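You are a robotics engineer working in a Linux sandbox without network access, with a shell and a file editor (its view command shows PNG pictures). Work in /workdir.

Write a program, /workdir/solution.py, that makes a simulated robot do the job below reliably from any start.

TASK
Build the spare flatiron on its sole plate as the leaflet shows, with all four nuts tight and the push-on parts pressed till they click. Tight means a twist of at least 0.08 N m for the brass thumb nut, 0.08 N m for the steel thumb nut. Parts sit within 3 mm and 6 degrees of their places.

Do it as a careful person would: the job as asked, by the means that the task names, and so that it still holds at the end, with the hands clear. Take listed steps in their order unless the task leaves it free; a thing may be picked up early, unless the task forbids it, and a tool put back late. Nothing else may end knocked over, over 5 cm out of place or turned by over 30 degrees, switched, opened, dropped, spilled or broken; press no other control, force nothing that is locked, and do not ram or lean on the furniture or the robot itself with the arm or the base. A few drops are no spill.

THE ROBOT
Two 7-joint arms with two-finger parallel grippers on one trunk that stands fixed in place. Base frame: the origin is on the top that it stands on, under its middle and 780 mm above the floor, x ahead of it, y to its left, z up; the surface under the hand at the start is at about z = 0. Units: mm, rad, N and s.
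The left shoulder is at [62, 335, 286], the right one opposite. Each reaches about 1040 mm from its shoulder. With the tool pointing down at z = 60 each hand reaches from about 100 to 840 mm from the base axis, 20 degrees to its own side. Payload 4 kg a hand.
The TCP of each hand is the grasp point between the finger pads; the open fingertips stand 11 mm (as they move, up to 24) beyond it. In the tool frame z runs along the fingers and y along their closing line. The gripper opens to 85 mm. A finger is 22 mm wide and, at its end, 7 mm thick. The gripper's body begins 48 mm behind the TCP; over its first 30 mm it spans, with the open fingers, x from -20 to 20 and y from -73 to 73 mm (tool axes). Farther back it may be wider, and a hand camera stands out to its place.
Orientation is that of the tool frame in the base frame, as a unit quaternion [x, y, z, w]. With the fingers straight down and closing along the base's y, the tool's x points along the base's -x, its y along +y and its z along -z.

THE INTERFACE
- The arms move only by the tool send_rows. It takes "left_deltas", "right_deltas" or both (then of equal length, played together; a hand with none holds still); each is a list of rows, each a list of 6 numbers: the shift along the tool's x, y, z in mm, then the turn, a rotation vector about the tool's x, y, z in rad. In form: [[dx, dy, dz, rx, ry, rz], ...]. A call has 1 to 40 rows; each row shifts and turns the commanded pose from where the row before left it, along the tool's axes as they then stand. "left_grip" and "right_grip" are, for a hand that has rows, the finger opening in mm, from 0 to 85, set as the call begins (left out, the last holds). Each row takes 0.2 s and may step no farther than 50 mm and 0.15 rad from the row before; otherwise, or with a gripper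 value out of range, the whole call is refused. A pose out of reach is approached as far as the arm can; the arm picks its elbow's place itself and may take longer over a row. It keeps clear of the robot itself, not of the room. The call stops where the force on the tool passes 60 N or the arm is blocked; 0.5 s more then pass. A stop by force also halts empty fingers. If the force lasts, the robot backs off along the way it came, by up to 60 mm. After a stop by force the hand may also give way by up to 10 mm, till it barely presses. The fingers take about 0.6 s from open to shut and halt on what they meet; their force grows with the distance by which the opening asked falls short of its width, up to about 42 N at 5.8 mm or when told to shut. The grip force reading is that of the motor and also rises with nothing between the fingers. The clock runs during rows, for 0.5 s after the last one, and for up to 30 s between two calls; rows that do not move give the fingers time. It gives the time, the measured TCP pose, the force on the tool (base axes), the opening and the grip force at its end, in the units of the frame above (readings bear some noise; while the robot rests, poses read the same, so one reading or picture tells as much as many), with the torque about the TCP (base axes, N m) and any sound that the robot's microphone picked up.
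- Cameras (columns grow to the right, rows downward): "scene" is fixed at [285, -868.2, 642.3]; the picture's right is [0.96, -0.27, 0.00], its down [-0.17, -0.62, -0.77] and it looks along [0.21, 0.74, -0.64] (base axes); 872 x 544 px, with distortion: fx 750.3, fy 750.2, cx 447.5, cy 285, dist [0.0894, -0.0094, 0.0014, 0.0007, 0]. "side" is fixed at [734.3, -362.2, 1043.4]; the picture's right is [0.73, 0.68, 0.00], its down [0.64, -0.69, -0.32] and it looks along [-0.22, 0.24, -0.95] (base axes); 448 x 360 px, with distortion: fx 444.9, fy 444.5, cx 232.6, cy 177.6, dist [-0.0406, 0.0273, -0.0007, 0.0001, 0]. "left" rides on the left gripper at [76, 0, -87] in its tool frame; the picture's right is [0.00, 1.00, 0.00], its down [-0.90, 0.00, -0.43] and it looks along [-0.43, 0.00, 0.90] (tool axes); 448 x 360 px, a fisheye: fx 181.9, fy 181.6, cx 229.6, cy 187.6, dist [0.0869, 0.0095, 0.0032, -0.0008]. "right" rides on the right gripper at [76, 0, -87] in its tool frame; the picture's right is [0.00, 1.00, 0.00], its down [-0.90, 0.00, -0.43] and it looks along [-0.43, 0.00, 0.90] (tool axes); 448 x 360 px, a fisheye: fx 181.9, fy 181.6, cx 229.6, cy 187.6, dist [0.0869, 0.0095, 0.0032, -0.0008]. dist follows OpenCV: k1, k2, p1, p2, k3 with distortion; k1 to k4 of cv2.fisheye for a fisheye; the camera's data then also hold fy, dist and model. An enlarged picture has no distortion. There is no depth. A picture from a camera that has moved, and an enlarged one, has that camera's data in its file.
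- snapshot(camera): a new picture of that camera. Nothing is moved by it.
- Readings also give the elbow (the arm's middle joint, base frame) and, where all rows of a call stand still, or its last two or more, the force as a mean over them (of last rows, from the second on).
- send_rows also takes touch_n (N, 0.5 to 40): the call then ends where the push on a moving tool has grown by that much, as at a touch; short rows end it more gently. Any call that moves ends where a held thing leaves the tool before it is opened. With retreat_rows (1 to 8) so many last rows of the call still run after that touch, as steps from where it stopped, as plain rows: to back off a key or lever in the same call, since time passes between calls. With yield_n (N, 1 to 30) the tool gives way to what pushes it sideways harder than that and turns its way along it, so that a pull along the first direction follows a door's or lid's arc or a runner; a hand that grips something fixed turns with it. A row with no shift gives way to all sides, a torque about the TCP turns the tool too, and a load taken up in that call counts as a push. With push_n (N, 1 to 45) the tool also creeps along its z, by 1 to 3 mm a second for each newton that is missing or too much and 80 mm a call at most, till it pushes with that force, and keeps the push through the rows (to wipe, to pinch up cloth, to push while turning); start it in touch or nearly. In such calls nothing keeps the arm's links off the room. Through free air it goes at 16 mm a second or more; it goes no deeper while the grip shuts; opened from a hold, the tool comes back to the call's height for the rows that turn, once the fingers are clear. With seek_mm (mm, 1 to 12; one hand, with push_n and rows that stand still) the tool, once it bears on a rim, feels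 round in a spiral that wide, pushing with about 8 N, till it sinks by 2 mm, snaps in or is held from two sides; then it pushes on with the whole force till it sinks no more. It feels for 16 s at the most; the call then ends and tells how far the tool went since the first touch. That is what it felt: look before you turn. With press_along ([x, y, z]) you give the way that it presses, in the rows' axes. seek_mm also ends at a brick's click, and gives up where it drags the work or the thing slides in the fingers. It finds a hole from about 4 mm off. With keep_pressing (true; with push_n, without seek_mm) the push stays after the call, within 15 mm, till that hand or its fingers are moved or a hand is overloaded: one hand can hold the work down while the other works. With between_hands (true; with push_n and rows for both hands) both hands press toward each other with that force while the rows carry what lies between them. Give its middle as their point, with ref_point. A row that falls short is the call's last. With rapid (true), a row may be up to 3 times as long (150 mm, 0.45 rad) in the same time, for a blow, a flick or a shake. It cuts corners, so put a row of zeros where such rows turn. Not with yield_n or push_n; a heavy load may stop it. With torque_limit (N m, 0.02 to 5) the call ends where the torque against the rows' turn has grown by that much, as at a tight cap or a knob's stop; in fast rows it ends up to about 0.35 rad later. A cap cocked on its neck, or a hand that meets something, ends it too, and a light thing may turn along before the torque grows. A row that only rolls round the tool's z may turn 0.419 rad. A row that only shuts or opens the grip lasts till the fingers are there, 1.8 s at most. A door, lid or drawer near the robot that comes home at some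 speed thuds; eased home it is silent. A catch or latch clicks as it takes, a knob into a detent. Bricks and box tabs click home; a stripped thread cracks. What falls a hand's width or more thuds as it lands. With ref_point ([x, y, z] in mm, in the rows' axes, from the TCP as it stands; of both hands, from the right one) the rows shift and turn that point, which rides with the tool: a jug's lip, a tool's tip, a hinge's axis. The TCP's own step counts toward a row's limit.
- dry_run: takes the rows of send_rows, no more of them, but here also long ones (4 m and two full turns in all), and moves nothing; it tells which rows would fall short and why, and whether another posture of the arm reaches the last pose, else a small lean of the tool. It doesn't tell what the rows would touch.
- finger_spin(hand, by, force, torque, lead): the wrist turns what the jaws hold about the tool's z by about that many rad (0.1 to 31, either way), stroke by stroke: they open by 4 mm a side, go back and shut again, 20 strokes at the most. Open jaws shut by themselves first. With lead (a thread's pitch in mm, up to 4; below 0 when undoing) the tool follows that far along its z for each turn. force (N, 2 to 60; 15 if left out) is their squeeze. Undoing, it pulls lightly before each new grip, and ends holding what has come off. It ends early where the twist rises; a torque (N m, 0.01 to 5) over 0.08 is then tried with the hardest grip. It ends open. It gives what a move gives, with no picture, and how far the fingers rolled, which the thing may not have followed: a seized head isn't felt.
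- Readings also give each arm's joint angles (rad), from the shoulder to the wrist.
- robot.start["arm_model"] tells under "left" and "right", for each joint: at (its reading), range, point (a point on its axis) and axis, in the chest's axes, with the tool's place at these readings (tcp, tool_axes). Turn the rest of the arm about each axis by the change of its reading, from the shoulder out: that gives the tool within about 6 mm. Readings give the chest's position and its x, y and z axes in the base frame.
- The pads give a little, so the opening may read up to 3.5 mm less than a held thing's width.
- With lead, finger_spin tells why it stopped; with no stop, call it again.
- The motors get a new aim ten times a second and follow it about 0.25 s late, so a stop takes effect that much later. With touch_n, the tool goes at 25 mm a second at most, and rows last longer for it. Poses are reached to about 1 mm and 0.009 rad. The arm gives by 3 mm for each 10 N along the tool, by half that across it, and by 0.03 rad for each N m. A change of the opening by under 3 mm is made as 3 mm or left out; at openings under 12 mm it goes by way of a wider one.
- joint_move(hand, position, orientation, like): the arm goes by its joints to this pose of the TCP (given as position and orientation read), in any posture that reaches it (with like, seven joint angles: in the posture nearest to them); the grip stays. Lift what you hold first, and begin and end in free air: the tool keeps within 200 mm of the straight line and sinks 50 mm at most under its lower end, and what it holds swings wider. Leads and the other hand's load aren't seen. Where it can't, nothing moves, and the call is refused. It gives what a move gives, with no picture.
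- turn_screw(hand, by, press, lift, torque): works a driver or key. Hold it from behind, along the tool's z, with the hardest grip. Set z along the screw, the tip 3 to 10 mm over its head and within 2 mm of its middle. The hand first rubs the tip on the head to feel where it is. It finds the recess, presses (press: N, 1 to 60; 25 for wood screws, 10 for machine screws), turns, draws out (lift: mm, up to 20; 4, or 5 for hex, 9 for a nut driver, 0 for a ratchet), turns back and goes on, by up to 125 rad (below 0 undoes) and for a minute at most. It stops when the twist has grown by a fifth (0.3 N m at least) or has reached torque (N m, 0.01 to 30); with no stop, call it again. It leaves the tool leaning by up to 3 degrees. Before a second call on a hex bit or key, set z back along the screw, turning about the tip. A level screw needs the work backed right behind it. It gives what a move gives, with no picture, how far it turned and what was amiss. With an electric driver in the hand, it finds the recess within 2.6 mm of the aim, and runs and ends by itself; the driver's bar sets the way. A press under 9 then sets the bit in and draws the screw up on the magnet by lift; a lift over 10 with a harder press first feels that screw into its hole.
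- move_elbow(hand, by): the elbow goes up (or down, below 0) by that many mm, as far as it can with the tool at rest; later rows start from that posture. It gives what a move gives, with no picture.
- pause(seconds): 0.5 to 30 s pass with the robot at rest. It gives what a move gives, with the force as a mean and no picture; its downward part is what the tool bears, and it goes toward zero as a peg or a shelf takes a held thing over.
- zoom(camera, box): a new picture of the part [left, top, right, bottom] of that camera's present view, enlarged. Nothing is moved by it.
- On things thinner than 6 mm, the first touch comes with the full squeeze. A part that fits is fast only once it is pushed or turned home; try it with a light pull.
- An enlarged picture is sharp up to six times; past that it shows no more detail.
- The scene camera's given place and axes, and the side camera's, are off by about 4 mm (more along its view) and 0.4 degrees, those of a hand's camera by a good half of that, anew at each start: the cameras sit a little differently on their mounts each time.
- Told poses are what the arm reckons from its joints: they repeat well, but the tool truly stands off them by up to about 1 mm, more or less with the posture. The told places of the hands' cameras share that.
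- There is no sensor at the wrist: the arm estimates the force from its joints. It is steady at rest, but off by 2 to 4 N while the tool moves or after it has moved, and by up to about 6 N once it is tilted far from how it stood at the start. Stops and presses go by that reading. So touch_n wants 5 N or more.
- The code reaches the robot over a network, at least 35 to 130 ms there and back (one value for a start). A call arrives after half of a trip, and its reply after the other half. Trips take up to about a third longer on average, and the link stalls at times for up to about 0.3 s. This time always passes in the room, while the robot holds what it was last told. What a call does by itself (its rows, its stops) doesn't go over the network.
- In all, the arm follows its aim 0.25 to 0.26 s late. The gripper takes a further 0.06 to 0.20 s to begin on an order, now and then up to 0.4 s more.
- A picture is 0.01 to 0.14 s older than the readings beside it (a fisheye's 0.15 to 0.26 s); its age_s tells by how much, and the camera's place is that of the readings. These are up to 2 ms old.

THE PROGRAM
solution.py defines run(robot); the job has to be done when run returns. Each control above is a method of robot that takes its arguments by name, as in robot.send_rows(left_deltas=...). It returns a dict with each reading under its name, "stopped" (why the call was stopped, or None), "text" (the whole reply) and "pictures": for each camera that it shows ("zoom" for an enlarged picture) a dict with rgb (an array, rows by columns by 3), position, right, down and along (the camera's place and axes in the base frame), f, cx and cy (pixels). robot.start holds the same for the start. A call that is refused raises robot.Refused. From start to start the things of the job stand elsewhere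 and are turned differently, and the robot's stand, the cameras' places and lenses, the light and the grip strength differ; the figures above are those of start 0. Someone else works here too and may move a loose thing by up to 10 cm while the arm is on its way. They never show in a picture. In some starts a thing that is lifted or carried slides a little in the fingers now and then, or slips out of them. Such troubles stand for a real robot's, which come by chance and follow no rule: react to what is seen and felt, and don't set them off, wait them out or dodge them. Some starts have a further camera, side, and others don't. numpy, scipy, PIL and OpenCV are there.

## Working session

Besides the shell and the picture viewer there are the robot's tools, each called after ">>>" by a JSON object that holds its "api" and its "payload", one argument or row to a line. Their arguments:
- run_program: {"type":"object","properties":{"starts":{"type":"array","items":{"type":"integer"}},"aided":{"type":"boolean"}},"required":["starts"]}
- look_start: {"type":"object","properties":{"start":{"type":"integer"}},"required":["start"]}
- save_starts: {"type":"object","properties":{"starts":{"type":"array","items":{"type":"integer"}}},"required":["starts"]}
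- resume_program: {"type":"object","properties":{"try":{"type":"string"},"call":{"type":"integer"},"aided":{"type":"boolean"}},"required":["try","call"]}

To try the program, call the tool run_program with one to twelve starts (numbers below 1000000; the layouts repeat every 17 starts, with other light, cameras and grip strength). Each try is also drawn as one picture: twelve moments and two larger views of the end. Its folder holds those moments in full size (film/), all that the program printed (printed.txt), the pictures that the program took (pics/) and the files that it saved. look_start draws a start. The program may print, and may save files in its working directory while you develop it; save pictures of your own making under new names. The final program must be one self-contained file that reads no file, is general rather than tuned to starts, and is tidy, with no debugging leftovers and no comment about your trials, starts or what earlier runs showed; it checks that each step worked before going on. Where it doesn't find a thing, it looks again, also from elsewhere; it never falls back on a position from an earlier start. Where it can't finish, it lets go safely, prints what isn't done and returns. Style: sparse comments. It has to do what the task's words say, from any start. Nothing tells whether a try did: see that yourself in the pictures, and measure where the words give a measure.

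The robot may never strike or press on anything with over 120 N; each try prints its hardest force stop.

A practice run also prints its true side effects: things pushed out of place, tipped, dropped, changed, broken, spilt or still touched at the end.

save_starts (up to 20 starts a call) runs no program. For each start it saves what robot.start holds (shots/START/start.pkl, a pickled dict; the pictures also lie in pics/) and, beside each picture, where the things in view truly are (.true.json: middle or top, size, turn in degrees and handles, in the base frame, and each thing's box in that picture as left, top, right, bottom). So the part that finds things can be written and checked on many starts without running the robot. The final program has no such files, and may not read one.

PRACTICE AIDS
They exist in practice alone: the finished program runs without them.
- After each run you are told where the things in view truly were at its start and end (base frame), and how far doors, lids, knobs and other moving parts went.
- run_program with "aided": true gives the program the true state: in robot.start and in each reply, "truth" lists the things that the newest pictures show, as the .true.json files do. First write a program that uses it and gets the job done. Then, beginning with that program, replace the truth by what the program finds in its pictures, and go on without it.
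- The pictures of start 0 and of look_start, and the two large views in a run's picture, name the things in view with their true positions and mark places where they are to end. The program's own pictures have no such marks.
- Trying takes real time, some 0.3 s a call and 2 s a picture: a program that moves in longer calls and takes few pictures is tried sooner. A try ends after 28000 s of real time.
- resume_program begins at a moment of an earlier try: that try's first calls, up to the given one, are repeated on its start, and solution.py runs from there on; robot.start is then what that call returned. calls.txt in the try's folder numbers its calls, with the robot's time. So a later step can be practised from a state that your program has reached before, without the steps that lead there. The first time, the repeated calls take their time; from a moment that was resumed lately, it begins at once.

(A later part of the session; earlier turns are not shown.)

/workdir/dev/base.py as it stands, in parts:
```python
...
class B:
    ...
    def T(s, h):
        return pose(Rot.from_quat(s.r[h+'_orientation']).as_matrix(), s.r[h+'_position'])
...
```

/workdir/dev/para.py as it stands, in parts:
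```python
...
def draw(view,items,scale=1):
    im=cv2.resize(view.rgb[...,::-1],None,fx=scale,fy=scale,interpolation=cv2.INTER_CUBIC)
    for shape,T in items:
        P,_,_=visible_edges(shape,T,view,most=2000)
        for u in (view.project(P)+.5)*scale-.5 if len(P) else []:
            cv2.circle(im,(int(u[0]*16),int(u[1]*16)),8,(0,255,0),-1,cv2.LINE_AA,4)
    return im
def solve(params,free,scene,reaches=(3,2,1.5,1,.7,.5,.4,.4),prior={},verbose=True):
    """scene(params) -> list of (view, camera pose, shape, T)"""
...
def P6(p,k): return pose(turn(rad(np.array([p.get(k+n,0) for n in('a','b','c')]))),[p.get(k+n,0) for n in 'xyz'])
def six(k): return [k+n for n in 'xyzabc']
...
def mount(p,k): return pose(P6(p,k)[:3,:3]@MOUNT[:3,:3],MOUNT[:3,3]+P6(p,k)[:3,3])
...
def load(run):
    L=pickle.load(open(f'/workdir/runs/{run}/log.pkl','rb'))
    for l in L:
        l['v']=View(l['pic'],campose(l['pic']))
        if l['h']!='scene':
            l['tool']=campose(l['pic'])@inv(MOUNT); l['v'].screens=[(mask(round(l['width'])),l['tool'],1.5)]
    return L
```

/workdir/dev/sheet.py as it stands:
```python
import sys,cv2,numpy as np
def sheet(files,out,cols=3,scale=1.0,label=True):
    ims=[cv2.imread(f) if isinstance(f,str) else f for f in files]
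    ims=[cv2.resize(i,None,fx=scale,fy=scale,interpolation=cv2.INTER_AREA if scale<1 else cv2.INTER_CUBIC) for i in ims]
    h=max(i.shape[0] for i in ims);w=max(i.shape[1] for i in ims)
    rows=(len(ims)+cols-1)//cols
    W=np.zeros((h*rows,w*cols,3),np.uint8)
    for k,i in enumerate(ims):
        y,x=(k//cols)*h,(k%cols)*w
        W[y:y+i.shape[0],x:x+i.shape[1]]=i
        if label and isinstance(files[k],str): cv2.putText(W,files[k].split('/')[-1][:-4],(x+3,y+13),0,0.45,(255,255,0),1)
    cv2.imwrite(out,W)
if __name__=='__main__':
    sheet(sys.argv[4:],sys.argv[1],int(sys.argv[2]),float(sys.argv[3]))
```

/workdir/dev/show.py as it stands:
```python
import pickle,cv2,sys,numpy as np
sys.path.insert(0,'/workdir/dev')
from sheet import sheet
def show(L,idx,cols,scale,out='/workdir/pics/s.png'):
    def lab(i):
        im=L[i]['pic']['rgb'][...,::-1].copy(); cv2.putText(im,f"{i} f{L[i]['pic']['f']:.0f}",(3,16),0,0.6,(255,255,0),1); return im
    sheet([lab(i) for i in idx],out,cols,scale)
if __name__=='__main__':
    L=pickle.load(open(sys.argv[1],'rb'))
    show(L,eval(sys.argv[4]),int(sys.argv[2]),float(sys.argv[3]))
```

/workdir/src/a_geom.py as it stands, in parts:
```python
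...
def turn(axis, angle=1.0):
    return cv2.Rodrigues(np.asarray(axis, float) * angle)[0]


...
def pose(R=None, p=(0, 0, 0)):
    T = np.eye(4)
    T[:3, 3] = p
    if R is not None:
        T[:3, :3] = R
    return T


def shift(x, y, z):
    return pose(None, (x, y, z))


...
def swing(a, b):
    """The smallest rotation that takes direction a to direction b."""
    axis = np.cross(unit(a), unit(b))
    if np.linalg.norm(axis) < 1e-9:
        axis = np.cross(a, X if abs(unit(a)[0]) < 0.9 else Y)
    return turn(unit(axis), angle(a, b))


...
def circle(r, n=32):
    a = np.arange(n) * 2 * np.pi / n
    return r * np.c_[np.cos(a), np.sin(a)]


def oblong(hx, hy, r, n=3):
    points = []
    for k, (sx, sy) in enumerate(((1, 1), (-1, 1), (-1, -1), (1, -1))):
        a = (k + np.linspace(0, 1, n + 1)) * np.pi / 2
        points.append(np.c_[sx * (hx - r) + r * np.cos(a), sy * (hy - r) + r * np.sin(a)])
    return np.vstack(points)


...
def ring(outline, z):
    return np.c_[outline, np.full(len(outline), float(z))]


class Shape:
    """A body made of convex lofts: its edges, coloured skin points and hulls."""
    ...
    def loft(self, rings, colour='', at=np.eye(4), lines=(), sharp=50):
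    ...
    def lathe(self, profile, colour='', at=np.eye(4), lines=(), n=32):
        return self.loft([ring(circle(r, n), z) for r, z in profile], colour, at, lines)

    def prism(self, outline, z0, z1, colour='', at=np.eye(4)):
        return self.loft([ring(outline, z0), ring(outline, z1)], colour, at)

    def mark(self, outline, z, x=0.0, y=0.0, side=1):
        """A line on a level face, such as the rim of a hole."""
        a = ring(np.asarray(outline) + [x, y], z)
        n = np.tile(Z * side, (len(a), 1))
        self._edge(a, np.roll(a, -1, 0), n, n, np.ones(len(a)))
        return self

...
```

View /workdir/pics/s2.png

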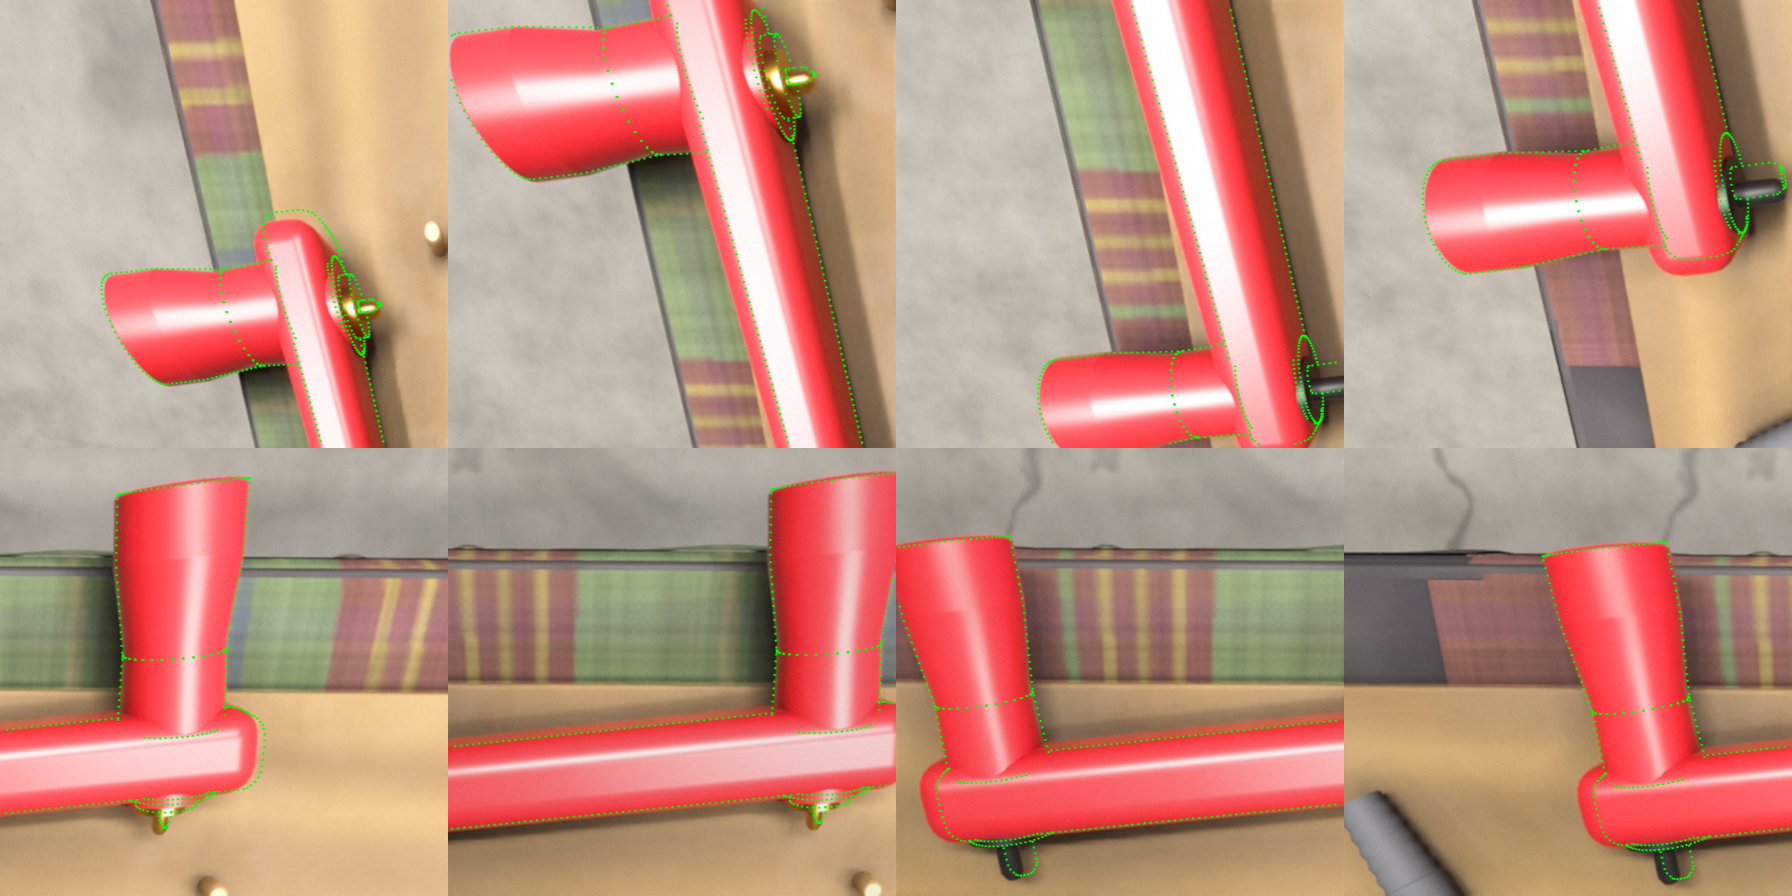

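View /workdir/pics/leaflet_b.png

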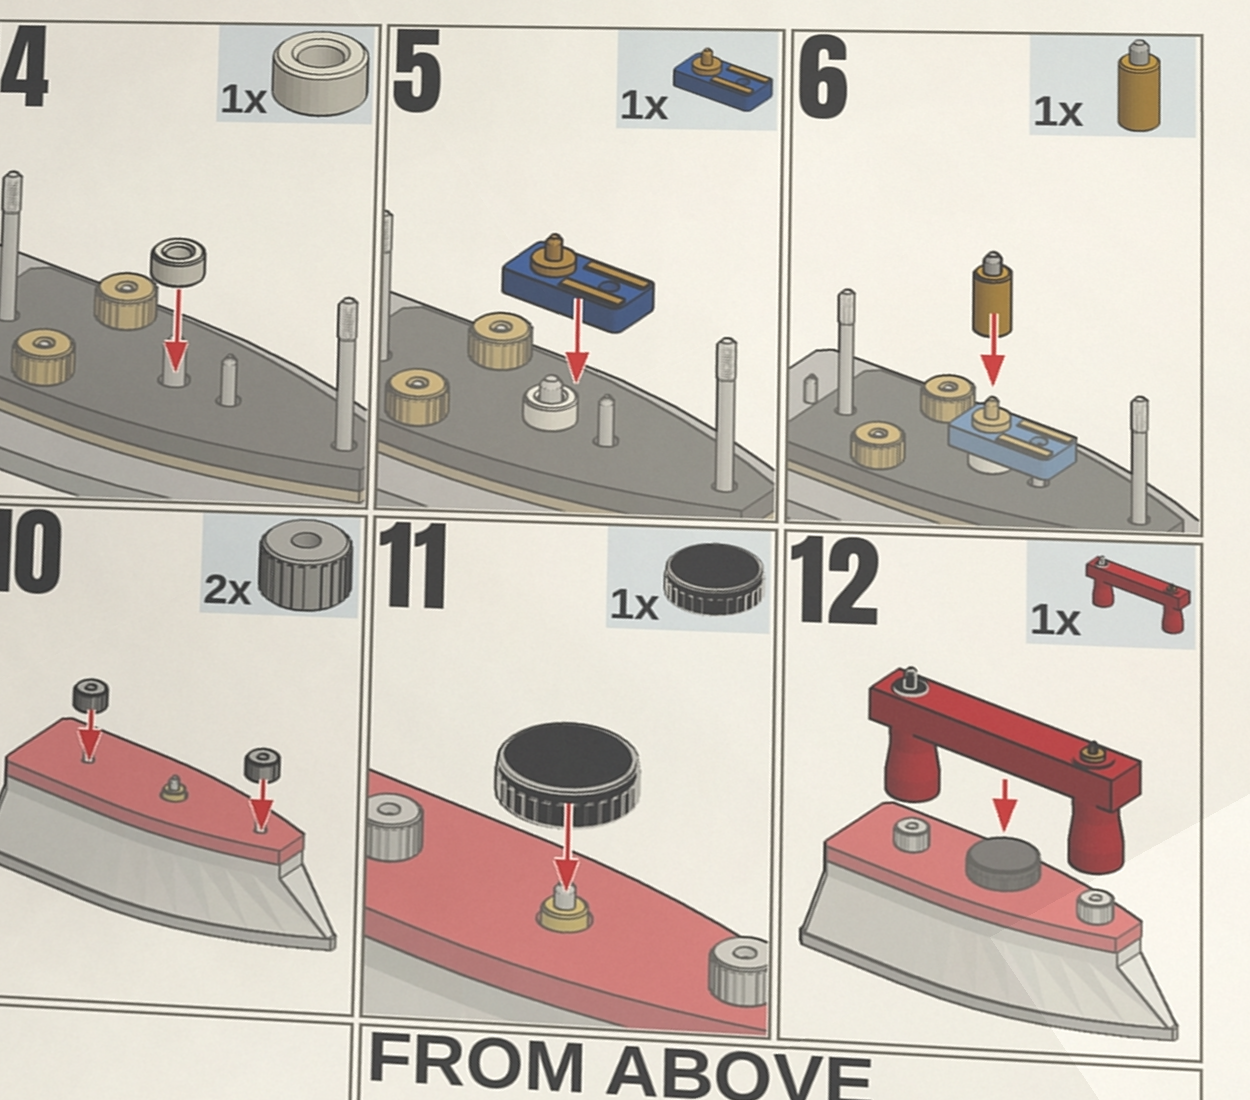

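```bash
cd /workdir && cat > dev/m_handle.py <<'EOF'
exec(open('/workdir/dev/para.py').read())
L=load('007_start0'); cal=pickle.load(open('/workdir/dev/cal0.pkl','rb'))
p=dict(x0=-74,x1=74,hy=10.4,z0=46.5,z1=64,r=5,R=13.2,h1=13,Rn=11.4,h2=32,Rt=12.2,ar=9,ah=1,apr=3,aph=11.6,br=9,bh=.8,cr=6,chh=3.4,bpr=2,bph=9.6,ax=-58,bx=54,l=56)
shape=list(p)
@lru_cache(50)
def handle_(items):
    p=dict(items); s=Shape(1.); r=p['r']; mid=(p['x0']+p['x1'])/2; hx=(p['x1']-p['x0'])/2
    rr=[(r*(1-np.sin(a)),r*(1-np.cos(a))) for a in np.linspace(0,np.pi/2,4)]
    rings=[(i,p['z0']+h) for i,h in rr]+[(i,p['z1']-h) for i,h in rr[::-1]]
    s.loft([ring(oblong(hx-i,p['hy']-i,max(r-i,.3))+[mid,0],z) for i,z in rings])
    for x in (-p['l'],p['l']): s.lathe([(p['R'],0),(p['R'],p['h1']),(p['Rn'],p['h2'])],at=shift(x,0,0)).lathe([(p['Rn'],p['h2']),(p['Rt'],p['z0']+2)],at=shift(x,0,0))
    a=shift(p['ax'],0,p['z1']);b=shift(p['bx'],0,p['z1'])
    s.lathe([(p['ar'],-1),(p['ar'],p['ah'])],at=a).lathe([(p['apr'],p['ah']),(p['apr'],p['aph']-2),(p['apr']-1.3,p['aph'])],at=a,n=16)
    s.lathe([(p['br'],-1),(p['br'],p['bh'])],at=b).lathe([(p['cr'],p['bh']),(p['cr'],p['chh'])],at=b).lathe([(p['bpr'],p['chh']),(p['bpr'],p['bph']-2),(p['bpr']-1.1,p['bph'])],at=b,n=16)
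    return s
R0=turn(Z,rad(-129))@turn(X,rad(91))
def HT(p): return pose(P6(p,'H')[:3,:3]@R0,P6(p,'H')[:3,3])
p.update(Hx=778.29,Hy=-49.41,Hz=23.59,Ha=-1.77,Hb=-2.29,Hc=0.06)
V=[l for l in L if l['tag']=='handle' and l['h']!='scene']
def scene(p):
    sh=handle_(tuple((k,p[k]) for k in shape))
    return [(l['v'],l['T']@mount(cal['left'],''),sh,HT(p)) for l in V]
p=solve(p,six('H')+['ax','bx','x0','x1'],scene,(2,1.5,1))
p=solve(p,six('H')+[s for s in shape],scene,(1,.7,.5,.4))
S=scene(p); ims=[draw(S[i][0],[S[i][2:]]) for i in (1,3,4,7,8,9,10,11)]
sheet(ims,'pics/s2.png',4,1)
EOF
python3 dev/m_handle.py; python3 dev/show.py runs/005_start0/log.pkl 8 0.55 "list(range(10))+list(range(18,28))+list(range(36,46))+[54,73,92,67,86,105]"
```

```text
Hx=778.22(0.01) Hy=-49.46(0.01) Hz=23.49(0.05) Ha=-1.30(0.05) Hb=-2.14(0.06) Hc=0.09(0.01) ax=-58.59(0.05) bx=54.01(0.07) x0=-74.67(0.06) x1=74.58(0.07) | rms 0.317 support 0.58
Hx=778.11(0.04) Hy=-49.27(0.04) Hz=25.10(0.11) Ha=-2.27(0.09) Hb=-3.28(0.09) Hc=0.11(0.02) x0=-74.44(0.09) x1=74.33(0.10) hy=10.02(0.28) z0=46.60(0.06) z1=63.96(0.05) r=4.00(0.30) R=13.08(0.03) h1=13.23(0.51) Rn=11.27(0.03) h2=30.36(0.20) Rt=12.54(0.10) ar=8.80(0.12) ah=1.00(0.05) apr=2.90(0.06) aph=11.37(0.09) br=8.11(0.26) bh=0.36(0.06) cr=6.33(0.14) chh=3.29(0.07) bpr=1.58(0.07) bph=9.17(0.09) ax=-58.81(0.06) bx=54.21(0.07) l=55.62(0.03) | rms 0.128 support 0.42
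```

View /workdir/pics/s.png

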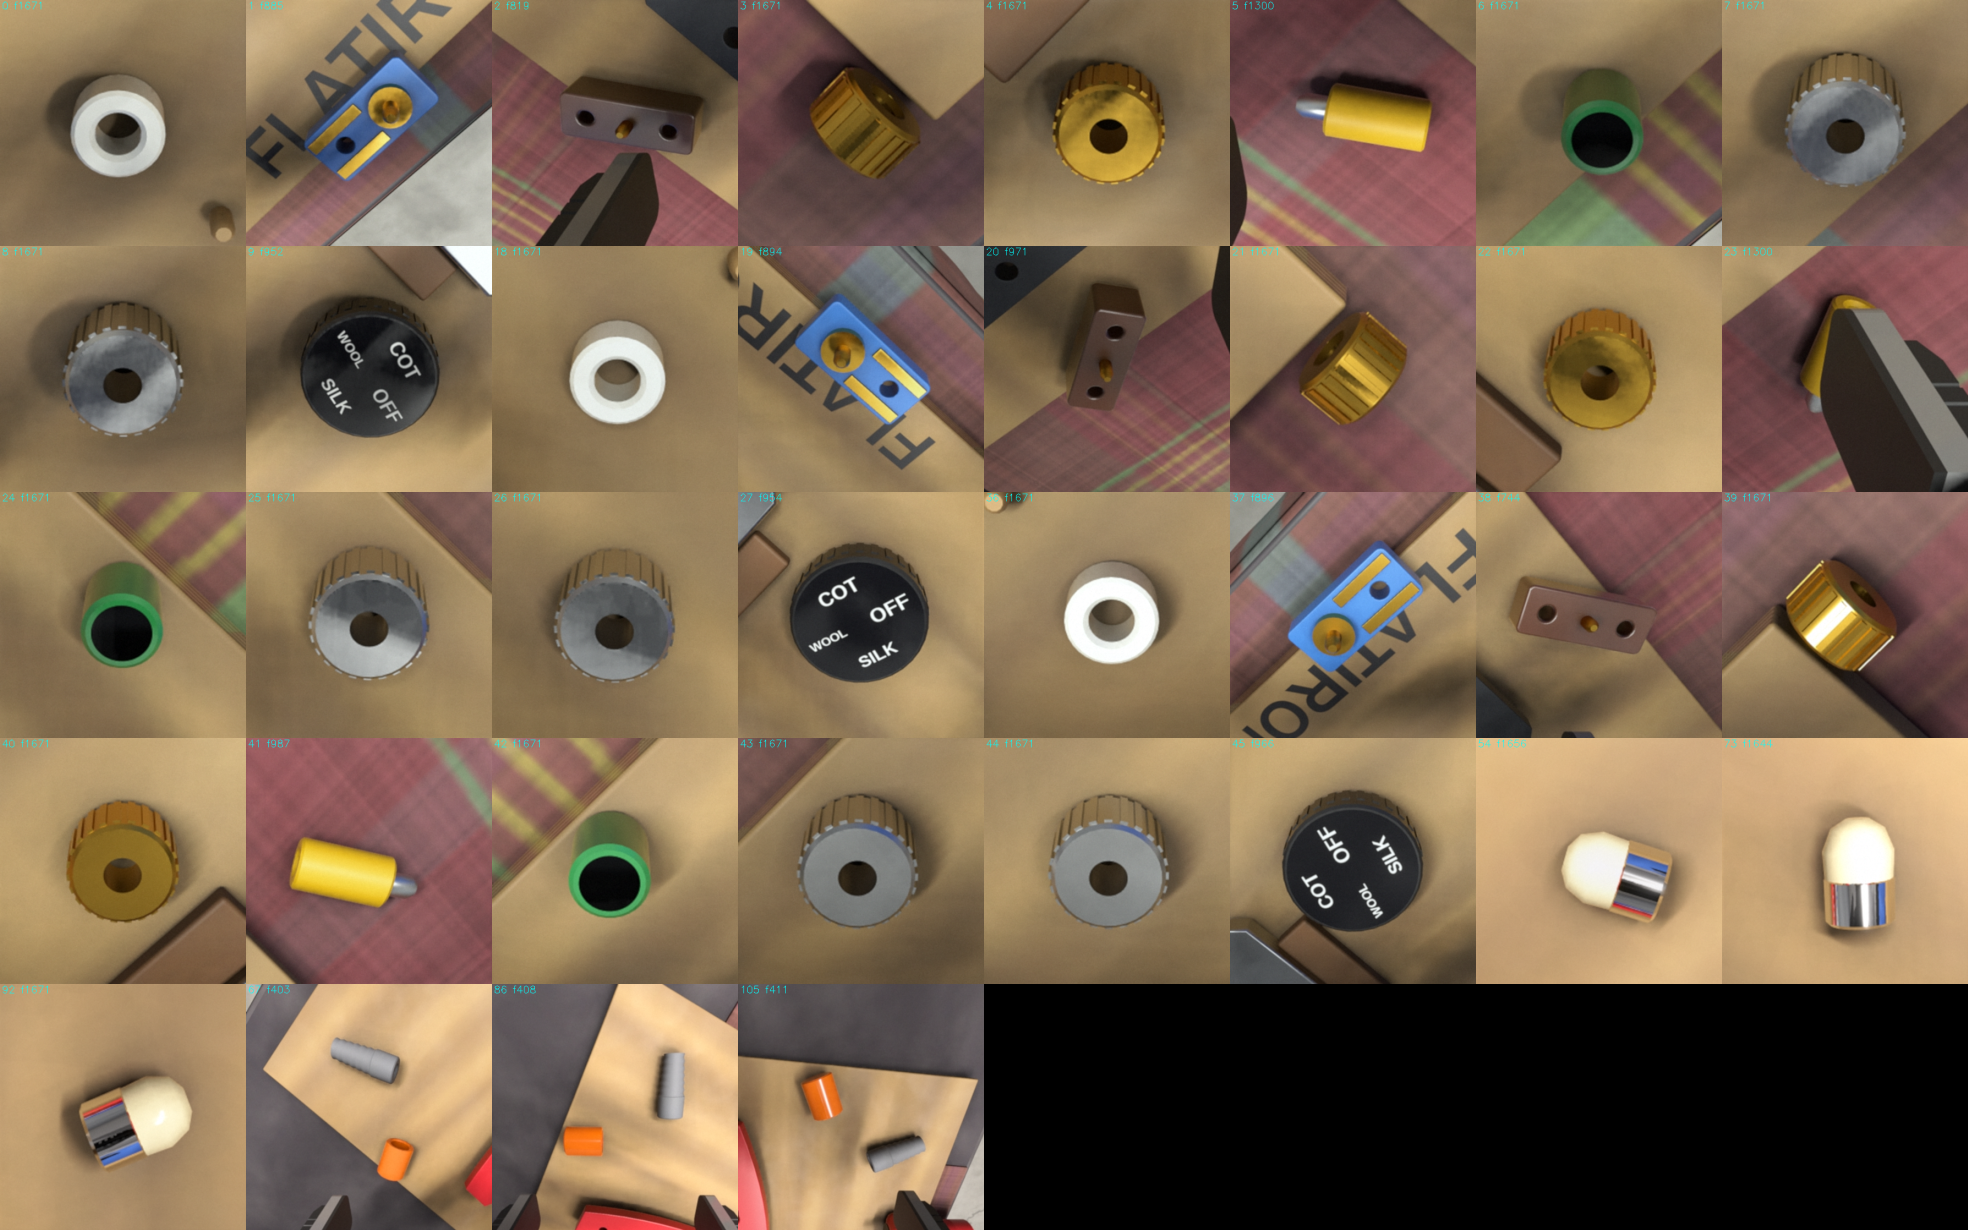

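View /workdir/pics/s2.png

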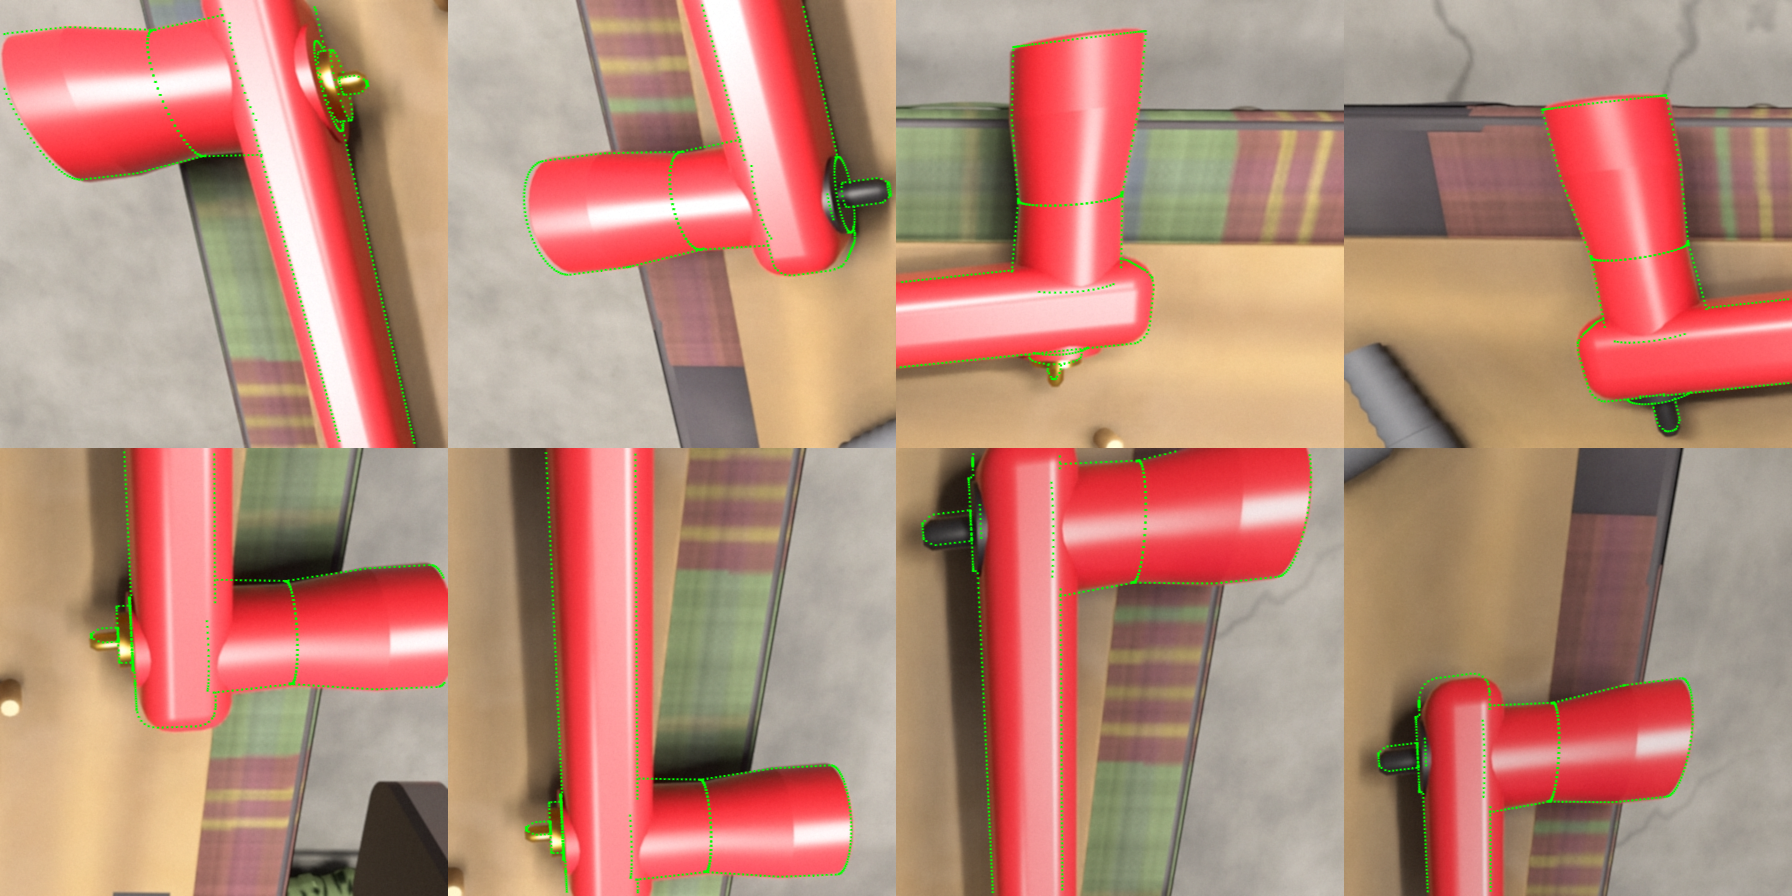

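```bash
cd /workdir && python3 - <<'EOF'
import json,pickle,glob
t=json.load(open(glob.glob('shots/0/pics/*scene.true.json')[0]))
for x in (t if isinstance(t,list) else t['things']): print(x)
L=pickle.load(open('runs/005_start0/log.pkl','rb'))
print([(i,l['h'][0],l['tag']) for i,l in enumerate(L) if i<18 or 54<=i<73])
L=pickle.load(open('runs/007_start0/log.pkl','rb'))
print([(i,l['h'][0],l['tag']) for i,l in enumerate(L) if l['tag']=='misc'])
print(pickle.load(open('dev/cal0.pkl','rb')))
EOF
```

```text
{'name': 'beige heating element', 'centre': [244.0, -152.0, 18.0], 'size': [133.0, 56.0, 4.0], 'yaw': 45.0, 'tilt': 0, 'foot_top_z': [16.0, 20.0], 'box': [203, 284, 297, 361]}
{'name': 'black pressure plate', 'centre': [304.0, -212.0, 20.0], 'size': [133.0, 56.0, 7.0], 'yaw': 45.0, 'tilt': 0, 'foot_top_z': [16.0, 23.0], 'box': [259, 304, 352, 388]}
{'name': 'white ceramic spacer', 'centre': [337.0, -335.0, 13.0], 'size': [14.0, 14.0, 8.0], 'yaw': 78.0, 'tilt': 0, 'foot_top_z': [9.0, 17.0], 'box': [354, 410, 368, 425]}
{'name': 'blue thermostat', 'centre': [603.0, -173.0, 18.0], 'size': [38.0, 18.0, 18.0], 'yaw': -135.0, 'tilt': 0, 'foot_top_z': [9.0, 27.0], 'box': [527, 268, 550, 293]}
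{'name': 'brown terminal block', 'centre': [228.0, -281.0, 19.0], 'size': [16.0, 42.0, 19.0], 'yaw': 79.0, 'tilt': 0, 'foot_top_z': [9.0, 28.0], 'box': [231, 390, 273, 412]}
{'name': 'shiny iron cover', 'centre': [618.0, 200.0, 29.0], 'size': [197.0, 86.0, 40.0], 'yaw': 45.0, 'tilt': 0, 'foot_top_z': [9.0, 49.0], 'box': [416, 103, 495, 177]}
{'name': 'red iron deck', 'centre': [677.0, 125.0, 21.0], 'size': [168.0, 58.0, 9.0], 'yaw': 45.0, 'tilt': 0, 'foot_top_z': [16.0, 25.0], 'box': [476, 129, 543, 186]}
{'name': 'brass thumb nut', 'centre': [342.0, -425.0, 7.0], 'size': [16.0, 16.0, 10.0], 'yaw': -43.0, 'tilt': 90, 'foot_top_z': [-3.0, 18.0], 'box': [374, 479, 393, 498]}
{'name': 'brass thumb nut', 'centre': [473.0, -131.0, 14.0], 'size': [16.0, 16.0, 10.0], 'yaw': -100.0, 'tilt': 0, 'foot_top_z': [9.0, 19.0], 'box': [427, 271, 441, 284]}
{'name': 'yellow spindle', 'centre': [264.0, -375.0, 6.0], 'size': [12.0, 12.0, 30.0], 'yaw': 78.0, 'tilt': 90, 'foot_top_z': [-2.0, 14.0], 'box': [282, 460, 313, 474]}
{'name': 'green thermal fuse', 'centre': [525.0, -243.0, 16.0], 'size': [12.0, 12.0, 14.0], 'yaw': -163.0, 'tilt': 0, 'foot_top_z': [9.0, 23.0], 'box': [494, 318, 505, 333]}
{'name': 'steel thumb nut', 'centre': [392.0, -366.0, 15.0], 'size': [17.0, 17.0, 12.0], 'yaw': 103.0, 'tilt': 0, 'foot_top_z': [9.0, 21.0], 'box': [410, 417, 427, 437]}
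{'name': 'steel thumb nut', 'centre': [452.0, -254.0, 15.0], 'size': [17.0, 17.0, 12.0], 'yaw': 120.0, 'tilt': 0, 'foot_top_z': [9.0, 21.0], 'box': [437, 335, 452, 352]}
{'name': 'black temperature knob', 'centre': [408.0, -141.0, 15.0], 'size': [36.0, 36.0, 12.0], 'yaw': -61.0, 'tilt': 0, 'foot_top_z': [9.0, 21.0], 'box': [373, 278, 402, 303]}
{'name': 'red iron handle', 'centre': [749.0, -26.0, 22.0], 'size': [148.0, 27.0, 76.0], 'yaw': -129.0, 'tilt': 91, 'foot_top_z': [8.0, 36.0], 'box': [561, 165, 633, 233]}
{'name': 'small pilot bulb', 'centre': [616.0, 16.0, 15.0], 'size': [12.0, 12.0, 17.0], 'yaw': -102.0, 'tilt': 90, 'foot_top_z': [9.0, 21.0], 'box': [495, 196, 507, 204]}
[(0, 'r', 'white ceramic spacer'), (1, 'r', 'blue thermostat'), (2, 'r', 'brown terminal block'), (3, 'r', 'brass thumb nut'), (4, 'r', 'brass thumb nut'), (5, 'r', 'yellow spindle'), (6, 'r', 'green thermal fuse'), (7, 'r', 'steel thumb nut'), (8, 'r', 'steel thumb nut'), (9, 'r', 'black temperature knob'), (10, 'r', 'beige heating element'), (11, 'r', 'beige heating element_d'), (12, 'r', 'beige heating element_d'), (13, 'r', 'beige heating element_d'), (14, 'r', 'black pressure plate'), (15, 'r', 'black pressure plate_d'), (16, 'r', 'black pressure plate_d'), (17, 'r', 'black pressure plate_d'), (54, 'l', 'bulb'), (55, 'l', 'handle'), (56, 'l', 'handle_d'), (57, 'l', 'handle_d'), (58, 'l', 'handle_d'), (59, 'l', 'deck'), (60, 'l', 'deck_d'), (61, 'l', 'deck_d'), (62, 'l', 'deck_d'), (63, 'l', 'cover'), (64, 'l', 'cover_d'), (65, 'l', 'cover_d'), (66, 'l', 'cover_d'), (67, 'l', 'capsleeve'), (68, 'l', 'sole'), (69, 'l', 'sole_d'), (70, 'l', 'sole_d'), (71, 'l', 'sole_d'), (72, 'l', 'sole_d')]
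[(122, 'l', 'misc'), (123, 'l', 'misc'), (124, 'l', 'misc'), (125, 'l', 'misc'), (126, 'l', 'misc'), (139, 'l', 'misc'), (140, 'l', 'misc'), (141, 'l', 'misc'), (142, 'l', 'misc'), (143, 'l', 'misc'), (156, 'l', 'misc'), (157, 'l', 'misc'), (158, 'l', 'misc'), (159, 'l', 'misc'), (160, 'l', 'misc')]
{'left': {'x': np.float64(1.4184216723210452), 'y': np.float64(-1.1001373005368726), 'z': np.float64(0.08749573520296672), 'a': np.float64(0.11276654542815201), 'b': np.float64(-0.11051452799522858), 'c': np.float64(-0.18849926518203525)}, 'right': {'x': np.float64(1.1649556597367727), 'y': np.float64(1.4729654142772741), 'z': np.float64(-2.0085365644719864), 'a': np.float64(0.0688792685254075), 'b': np.float64(0.09746678897788602), 'c': np.float64(0.08699545654358333)}}
```

```bash
cd /workdir && cat > dev/m_small.py <<'EOF'
exec(open('/workdir/dev/para.py').read())
K=load('005_start0'); L=load('007_start0'); cal=pickle.load(open('/workdir/dev/cal0.pkl','rb'))
ims=[]
def fit(name,views,p,build,R0,pos,freepose,fixed=(),reach=(2.5,2,1.5,1)):
    shape=list(p); p=dict(p)
    cached=lru_cache(60)(lambda items:build(dict(items)))
    p.update(Px=pos[0],Py=pos[1],Pz=pos[2],Pa=0,Pb=0,Pc=0)
    off=[]
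    for i in range(len(views)):
        for k in 'xy': p[f'o{i}{k}']=0; off.append(f'o{i}{k}')
    def scene(p):
        sh=cached(tuple((k,p[k]) for k in shape)); T=P6(p,'P'); T=pose(T[:3,:3]@R0,T[:3,3])
        return [(l['v'],shift(p[f'o{i}x'],p[f'o{i}y'],0)@l['T']@mount(cal[l['h']],''),sh,T) for i,l in enumerate(views)]
    pr={k:1 for k in off}
    p=solve(p,['P'+k for k in freepose]+off,scene,reach,pr,verbose=False)
    print(name,end=': ')
    p=solve(p,['P'+k for k in freepose]+off+[s for s in shape if s not in fixed],scene,(.8,.6,.5,.4,.3,.3),pr,verbose=False)
    print(' '.join(f'{k}={p[k]:.2f}' for k in shape+['P'+k for k in freepose]), 'off',np.abs([p[k] for k in off]).max().round(2))
    for s in scene(p)[:3]: ims.append(draw(s[0],[s[2:]]))
I=np.eye(3)
v=lambda i:[K[i],K[i+18],K[i+36]]
def ringp(p): return Shape(.5).lathe([(p['r'],0),(p['r'],p['h']-p['c']),(p['r']-p['c'],p['h'])]).mark(circle(p['ri']),p['h'])
fit('spacer',v(0),dict(r=7,h=8,c=.3,ri=4.2),lambda p:ringp(p).mark(circle(p['ri']-.8),p['h']-.8),I,(337,-335,9),'xy',('h','c'))
fit('brass',v(4),dict(r=8,h=10,c=.5,ri=2.6),ringp,I,(473,-131,9),'xy',('h','c'))
fit('steel',v(7),dict(r=8.5,h=12,c=.5,ri=2.6),ringp,I,(392,-366,9),'xy',('h','c'))
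fit('knob',v(9),dict(r=18,h=12,c=.5,ri=17),ringp,I,(408,-141,9),'xy',('h','c'))
fit('fuse',v(6),dict(r=6,h=13.5,c=.5,ri=4.5),ringp,I,(525,-243,9),'xy',('c',))
def thermo(p):
    s=Shape(.5).prism(oblong(p['hx'],p['hy'],p['r']),0,p['h']).lathe([(p['cr'],p['h']),(p['cr'],p['ch'])],at=shift(p['px'],0,0))
    s.lathe([(p['pr'],p['ch']),(p['pr'],p['ph']-1.5),(p['pr']-1,p['ph'])],at=shift(p['px'],0,0),n=16).mark(circle(p['hr']),p['h'],p['qx'])
    for k in (-1,1): s.mark(oblong(p['sx'],p['sy'],.01,1),p['h']+.5,p['sc'],k*p['so'])
    return s
fit('thermo',v(1),dict(hx=19,hy=9,r=2,h=9,cr=6,ch=12,px=-9,pr=2,ph=18,hr=2.5,qx=9,sx=8,sy=1.5,sc=9,so=5.5),thermo,turn(Z,rad(-135)),(603,-173,9),'xyc',('ph',))
def block(p):
    s=Shape(.5).prism(oblong(p['hx'],p['hy'],p['r']),0,p['h'])
    s.lathe([(p['pr'],p['h']),(p['pr'],p['ph']-1.5),(p['pr']-1,p['ph'])],n=16,at=shift(p['px'],0,0))
    for k in (-1,1): s.mark(circle(p['hr']),p['h'],p['qx'],k*p['q'])
    return s
fit('block',v(2),dict(hx=8,hy=21,r=2,h=13,pr=2,ph=19,hr=2.6,q=13,px=0,qx=0),block,turn(Z,rad(79)),(228,-281,9),'xyc',('ph',))
def spindle(p): return Shape(.5).lathe([(p['r']-.5,0),(p['r'],.5),(p['r'],p['h']-.5),(p['r']-.5,p['h'])]).lathe([(p['pr'],p['h']),(p['pr'],p['ph']-p['c']),(p['pe'],p['ph'])],n=16)
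for sgn in (1,):
  R=turn(Z,rad(78))@turn(X,rad(90))
  fit('spindle',[K[5],K[41],K[5]],dict(r=6,h=24,pr=2.6,ph=30,c=2,pe=1.6),spindle,R,np.array([264,-375,6])-R@[0,0,15],'xyc')
def bulb(p):
    a=np.linspace(0,1.4,6)
    return Shape(.5).lathe([(p['r']-.4,0),(p['r'],.4),(p['r'],p['h'])]).lathe([(p['R'],p['h'])]+[(p['R']*np.cos(t),p['g']+(p['top']-p['g'])*np.sin(t)) for t in a])
R=turn(Z,rad(-102))@turn(X,rad(90))
fit('bulb',[K[54],K[73],K[92]],dict(r=5.8,h=7,R=6,g=11,top=17),bulb,R,np.array([616,16,15])-R@[0,0,8.5],'xyc')
sheet(ims,'pics/s2.png',9,.48)
EOF
python3 dev/m_small.py; python3 dev/show.py runs/007_start0/log.pkl 5 0.7 "[122,123,124,125,126,139,140,141,142,143,156,157,158,159,160]"
```

```text
spacer: r=7.15 h=8.00 c=0.30 ri=4.37 Px=336.47 Py=-335.30 off 0.16
brass: r=8.03 h=10.00 c=0.50 ri=2.83 Px=472.93 Py=-130.86 off 0.2
steel: r=8.47 h=12.00 c=0.50 ri=2.81 Px=392.46 Py=-365.88 off 0.19
knob: r=17.87 h=12.00 c=0.50 ri=16.79 Px=408.09 Py=-140.72 off 0.25
fuse: r=5.95 h=13.97 c=0.50 ri=4.42 Px=525.31 Py=-242.57 off 0.29
thermo: hx=19.04 hy=9.00 r=1.95 h=7.94 cr=5.98 ch=10.99 px=-8.00 pr=2.20 ph=18.00 hr=2.65 qx=10.04 sx=8.23 sy=1.74 sc=9.78 so=5.77 Px=602.93 Py=-173.20 Pc=-0.27 off 0.1
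block: hx=7.85 hy=20.95 r=1.80 h=12.46 pr=1.87 ph=19.00 hr=2.63 q=13.02 px=0.08 qx=-0.04 Px=227.51 Py=-281.87 Pc=-0.25 off 0.46
spindle: r=6.09 h=23.94 pr=3.18 ph=29.60 c=2.26 pe=1.32 Px=250.11 Py=-371.97 Pc=-0.32 off 0.47
bulb: r=5.98 h=6.44 R=6.02 g=12.80 top=16.61 Px=623.06 Py=13.84 Pc=-4.94 off 0.5
```

View /workdir/pics/s2.png

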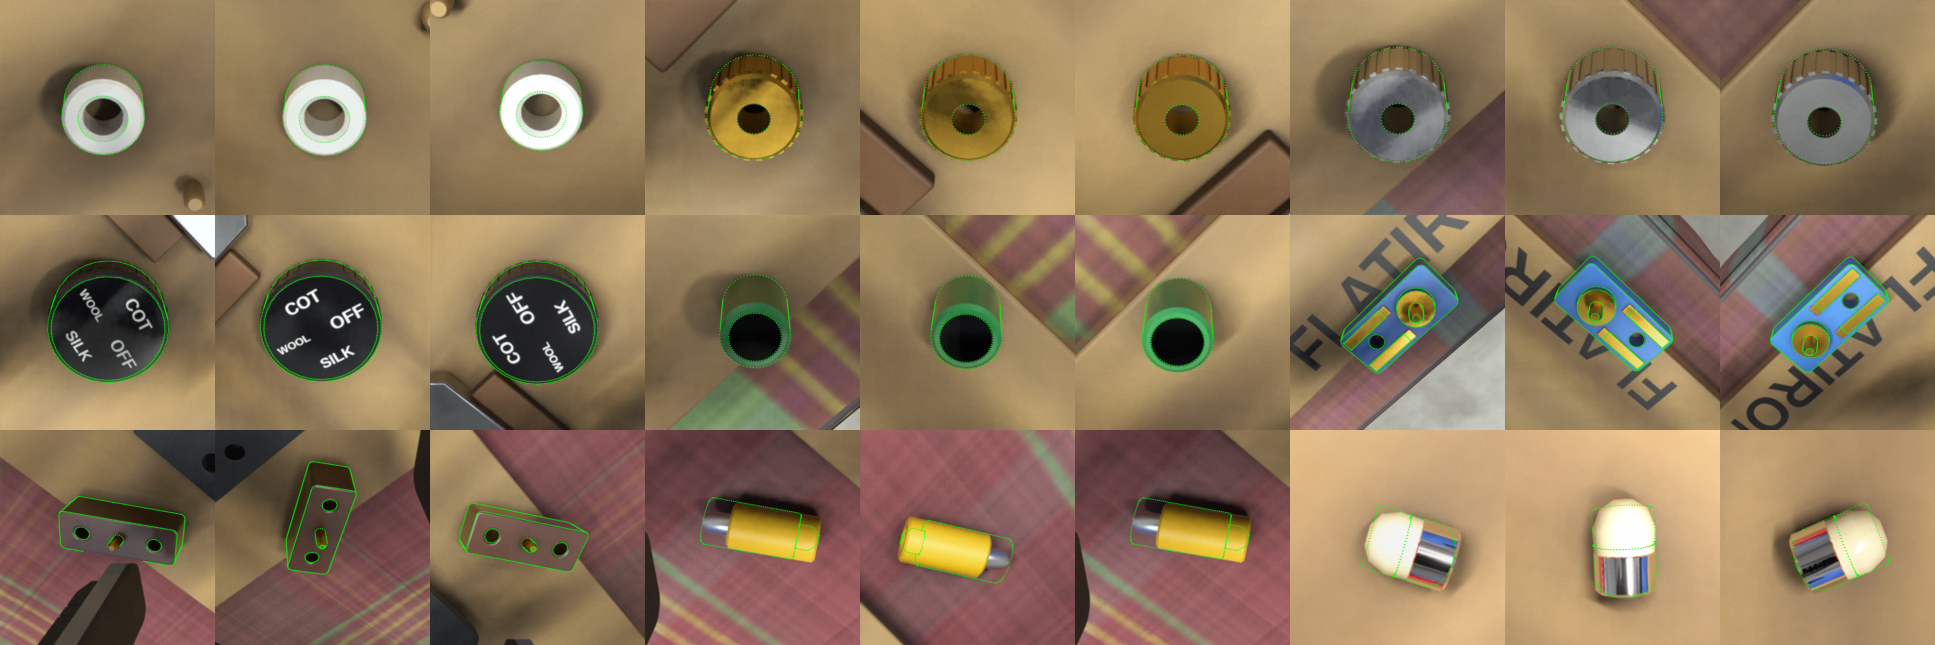

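View /workdir/pics/s.png

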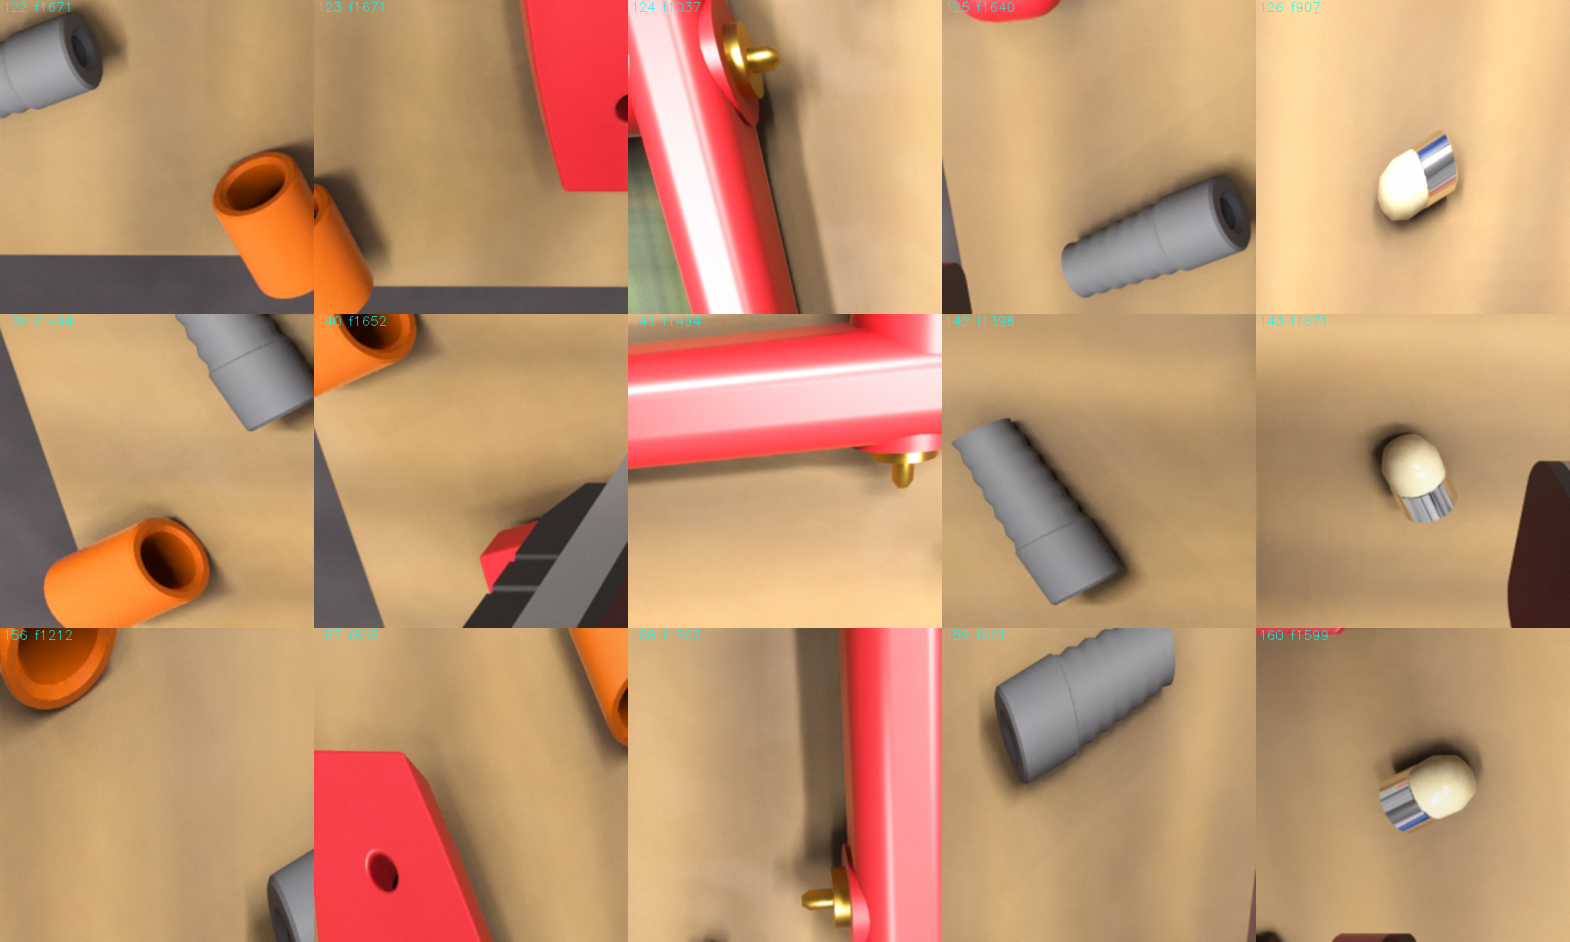

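```bash
cd /workdir && python3 - <<'EOF'
s=open('dev/m_small.py').read()
head=s[:s.index("I=np.eye(3)")]
body=s[s.index("def spindle"):].replace("turn(X,rad(90))","turn(X,rad(-90))").replace("sheet(ims,'pics/s2.png',9,.48)","")
tail='''
def ground(l,uv,z):
    C=l['T']@mount(cal[l['h']],''); v=l['v']; d=C[:3,:3]@[(uv[0]-v.cx)/v.f,(uv[1]-v.cy)/v.f,1]
    return C[:3,3]+d*(z-C[2,3])/d[2]
a=ground(L[139],((171-0)/.7,(558-314)/.7),19); b=ground(L[139],(75/.7,(605-314)/.7),19); print(a,b)
def cap(p): return Shape(.5).lathe([(p['r']-.4,0),(p['r'],.4),(p['r'],p['h']-p['c']),(p['r']-p['c'],p['h'])]).mark(circle(p['ri']),0,side=-1)
fit('cap',[L[139],L[122],K[105],K[86],K[67],L[156]],dict(r=9.5,h=24,c=.7,ri=7.4),cap,swing(Z,b-a),a,'xyzc',('c',),(4,3,2.5,2,1.5,1))
a=ground(L[125],((1231-942)/.7,213/.7),17); b=ground(L[125],((1078-942)/.7,271/.7),15); print(a,b)
def sleeve(p): return Shape(.5).lathe([(p['r']-.4,0),(p['r'],.4),(p['r'],p['h'])]).lathe([(p['r1'],p['h']),(p['r2'],p['H'])]).mark(circle(p['ri']),0,side=-1)
fit('sleeve',[L[125],L[142],L[159],K[105],K[86],K[67]],dict(r=8,h=14,r1=7.6,r2=5.5,H=38,ri=4.2),sleeve,swing(Z,b-a),a,'xyzabc',(),(4,3,2.5,2,1.5,1))
sheet(ims,'pics/s2.png',6,.6)
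'''
open('dev/m_small2.py','w').write(head+body+tail)
EOF
python3 dev/m_small2.py
```

```text
spindle: r=6.09 h=24.09 pr=2.81 ph=30.12 c=1.86 pe=1.61 Px=278.75 Py=-378.24 Pc=-0.17 off 0.28
bulb: r=6.04 h=7.06 R=5.93 g=11.23 top=16.69 Px=608.31 Py=18.38 Pc=-5.35 off 0.35
[790.5  145.42  19.  ] [799.4  171.44  19.  ]
cap: r=9.45 h=24.41 c=0.70 ri=7.63 Px=790.11 Py=144.88 Pz=19.21 Pc=-2.22 off 0.85
[792.31  99.11  17.  ] [826.67  86.75  15.  ]
sleeve: r=8.09 h=13.63 r1=7.56 r2=5.84 H=37.50 ri=4.61 Px=791.45 Py=98.64 Pz=16.06 Pa=1.83 Pb=0.98 Pc=0.70 off 1.78
```

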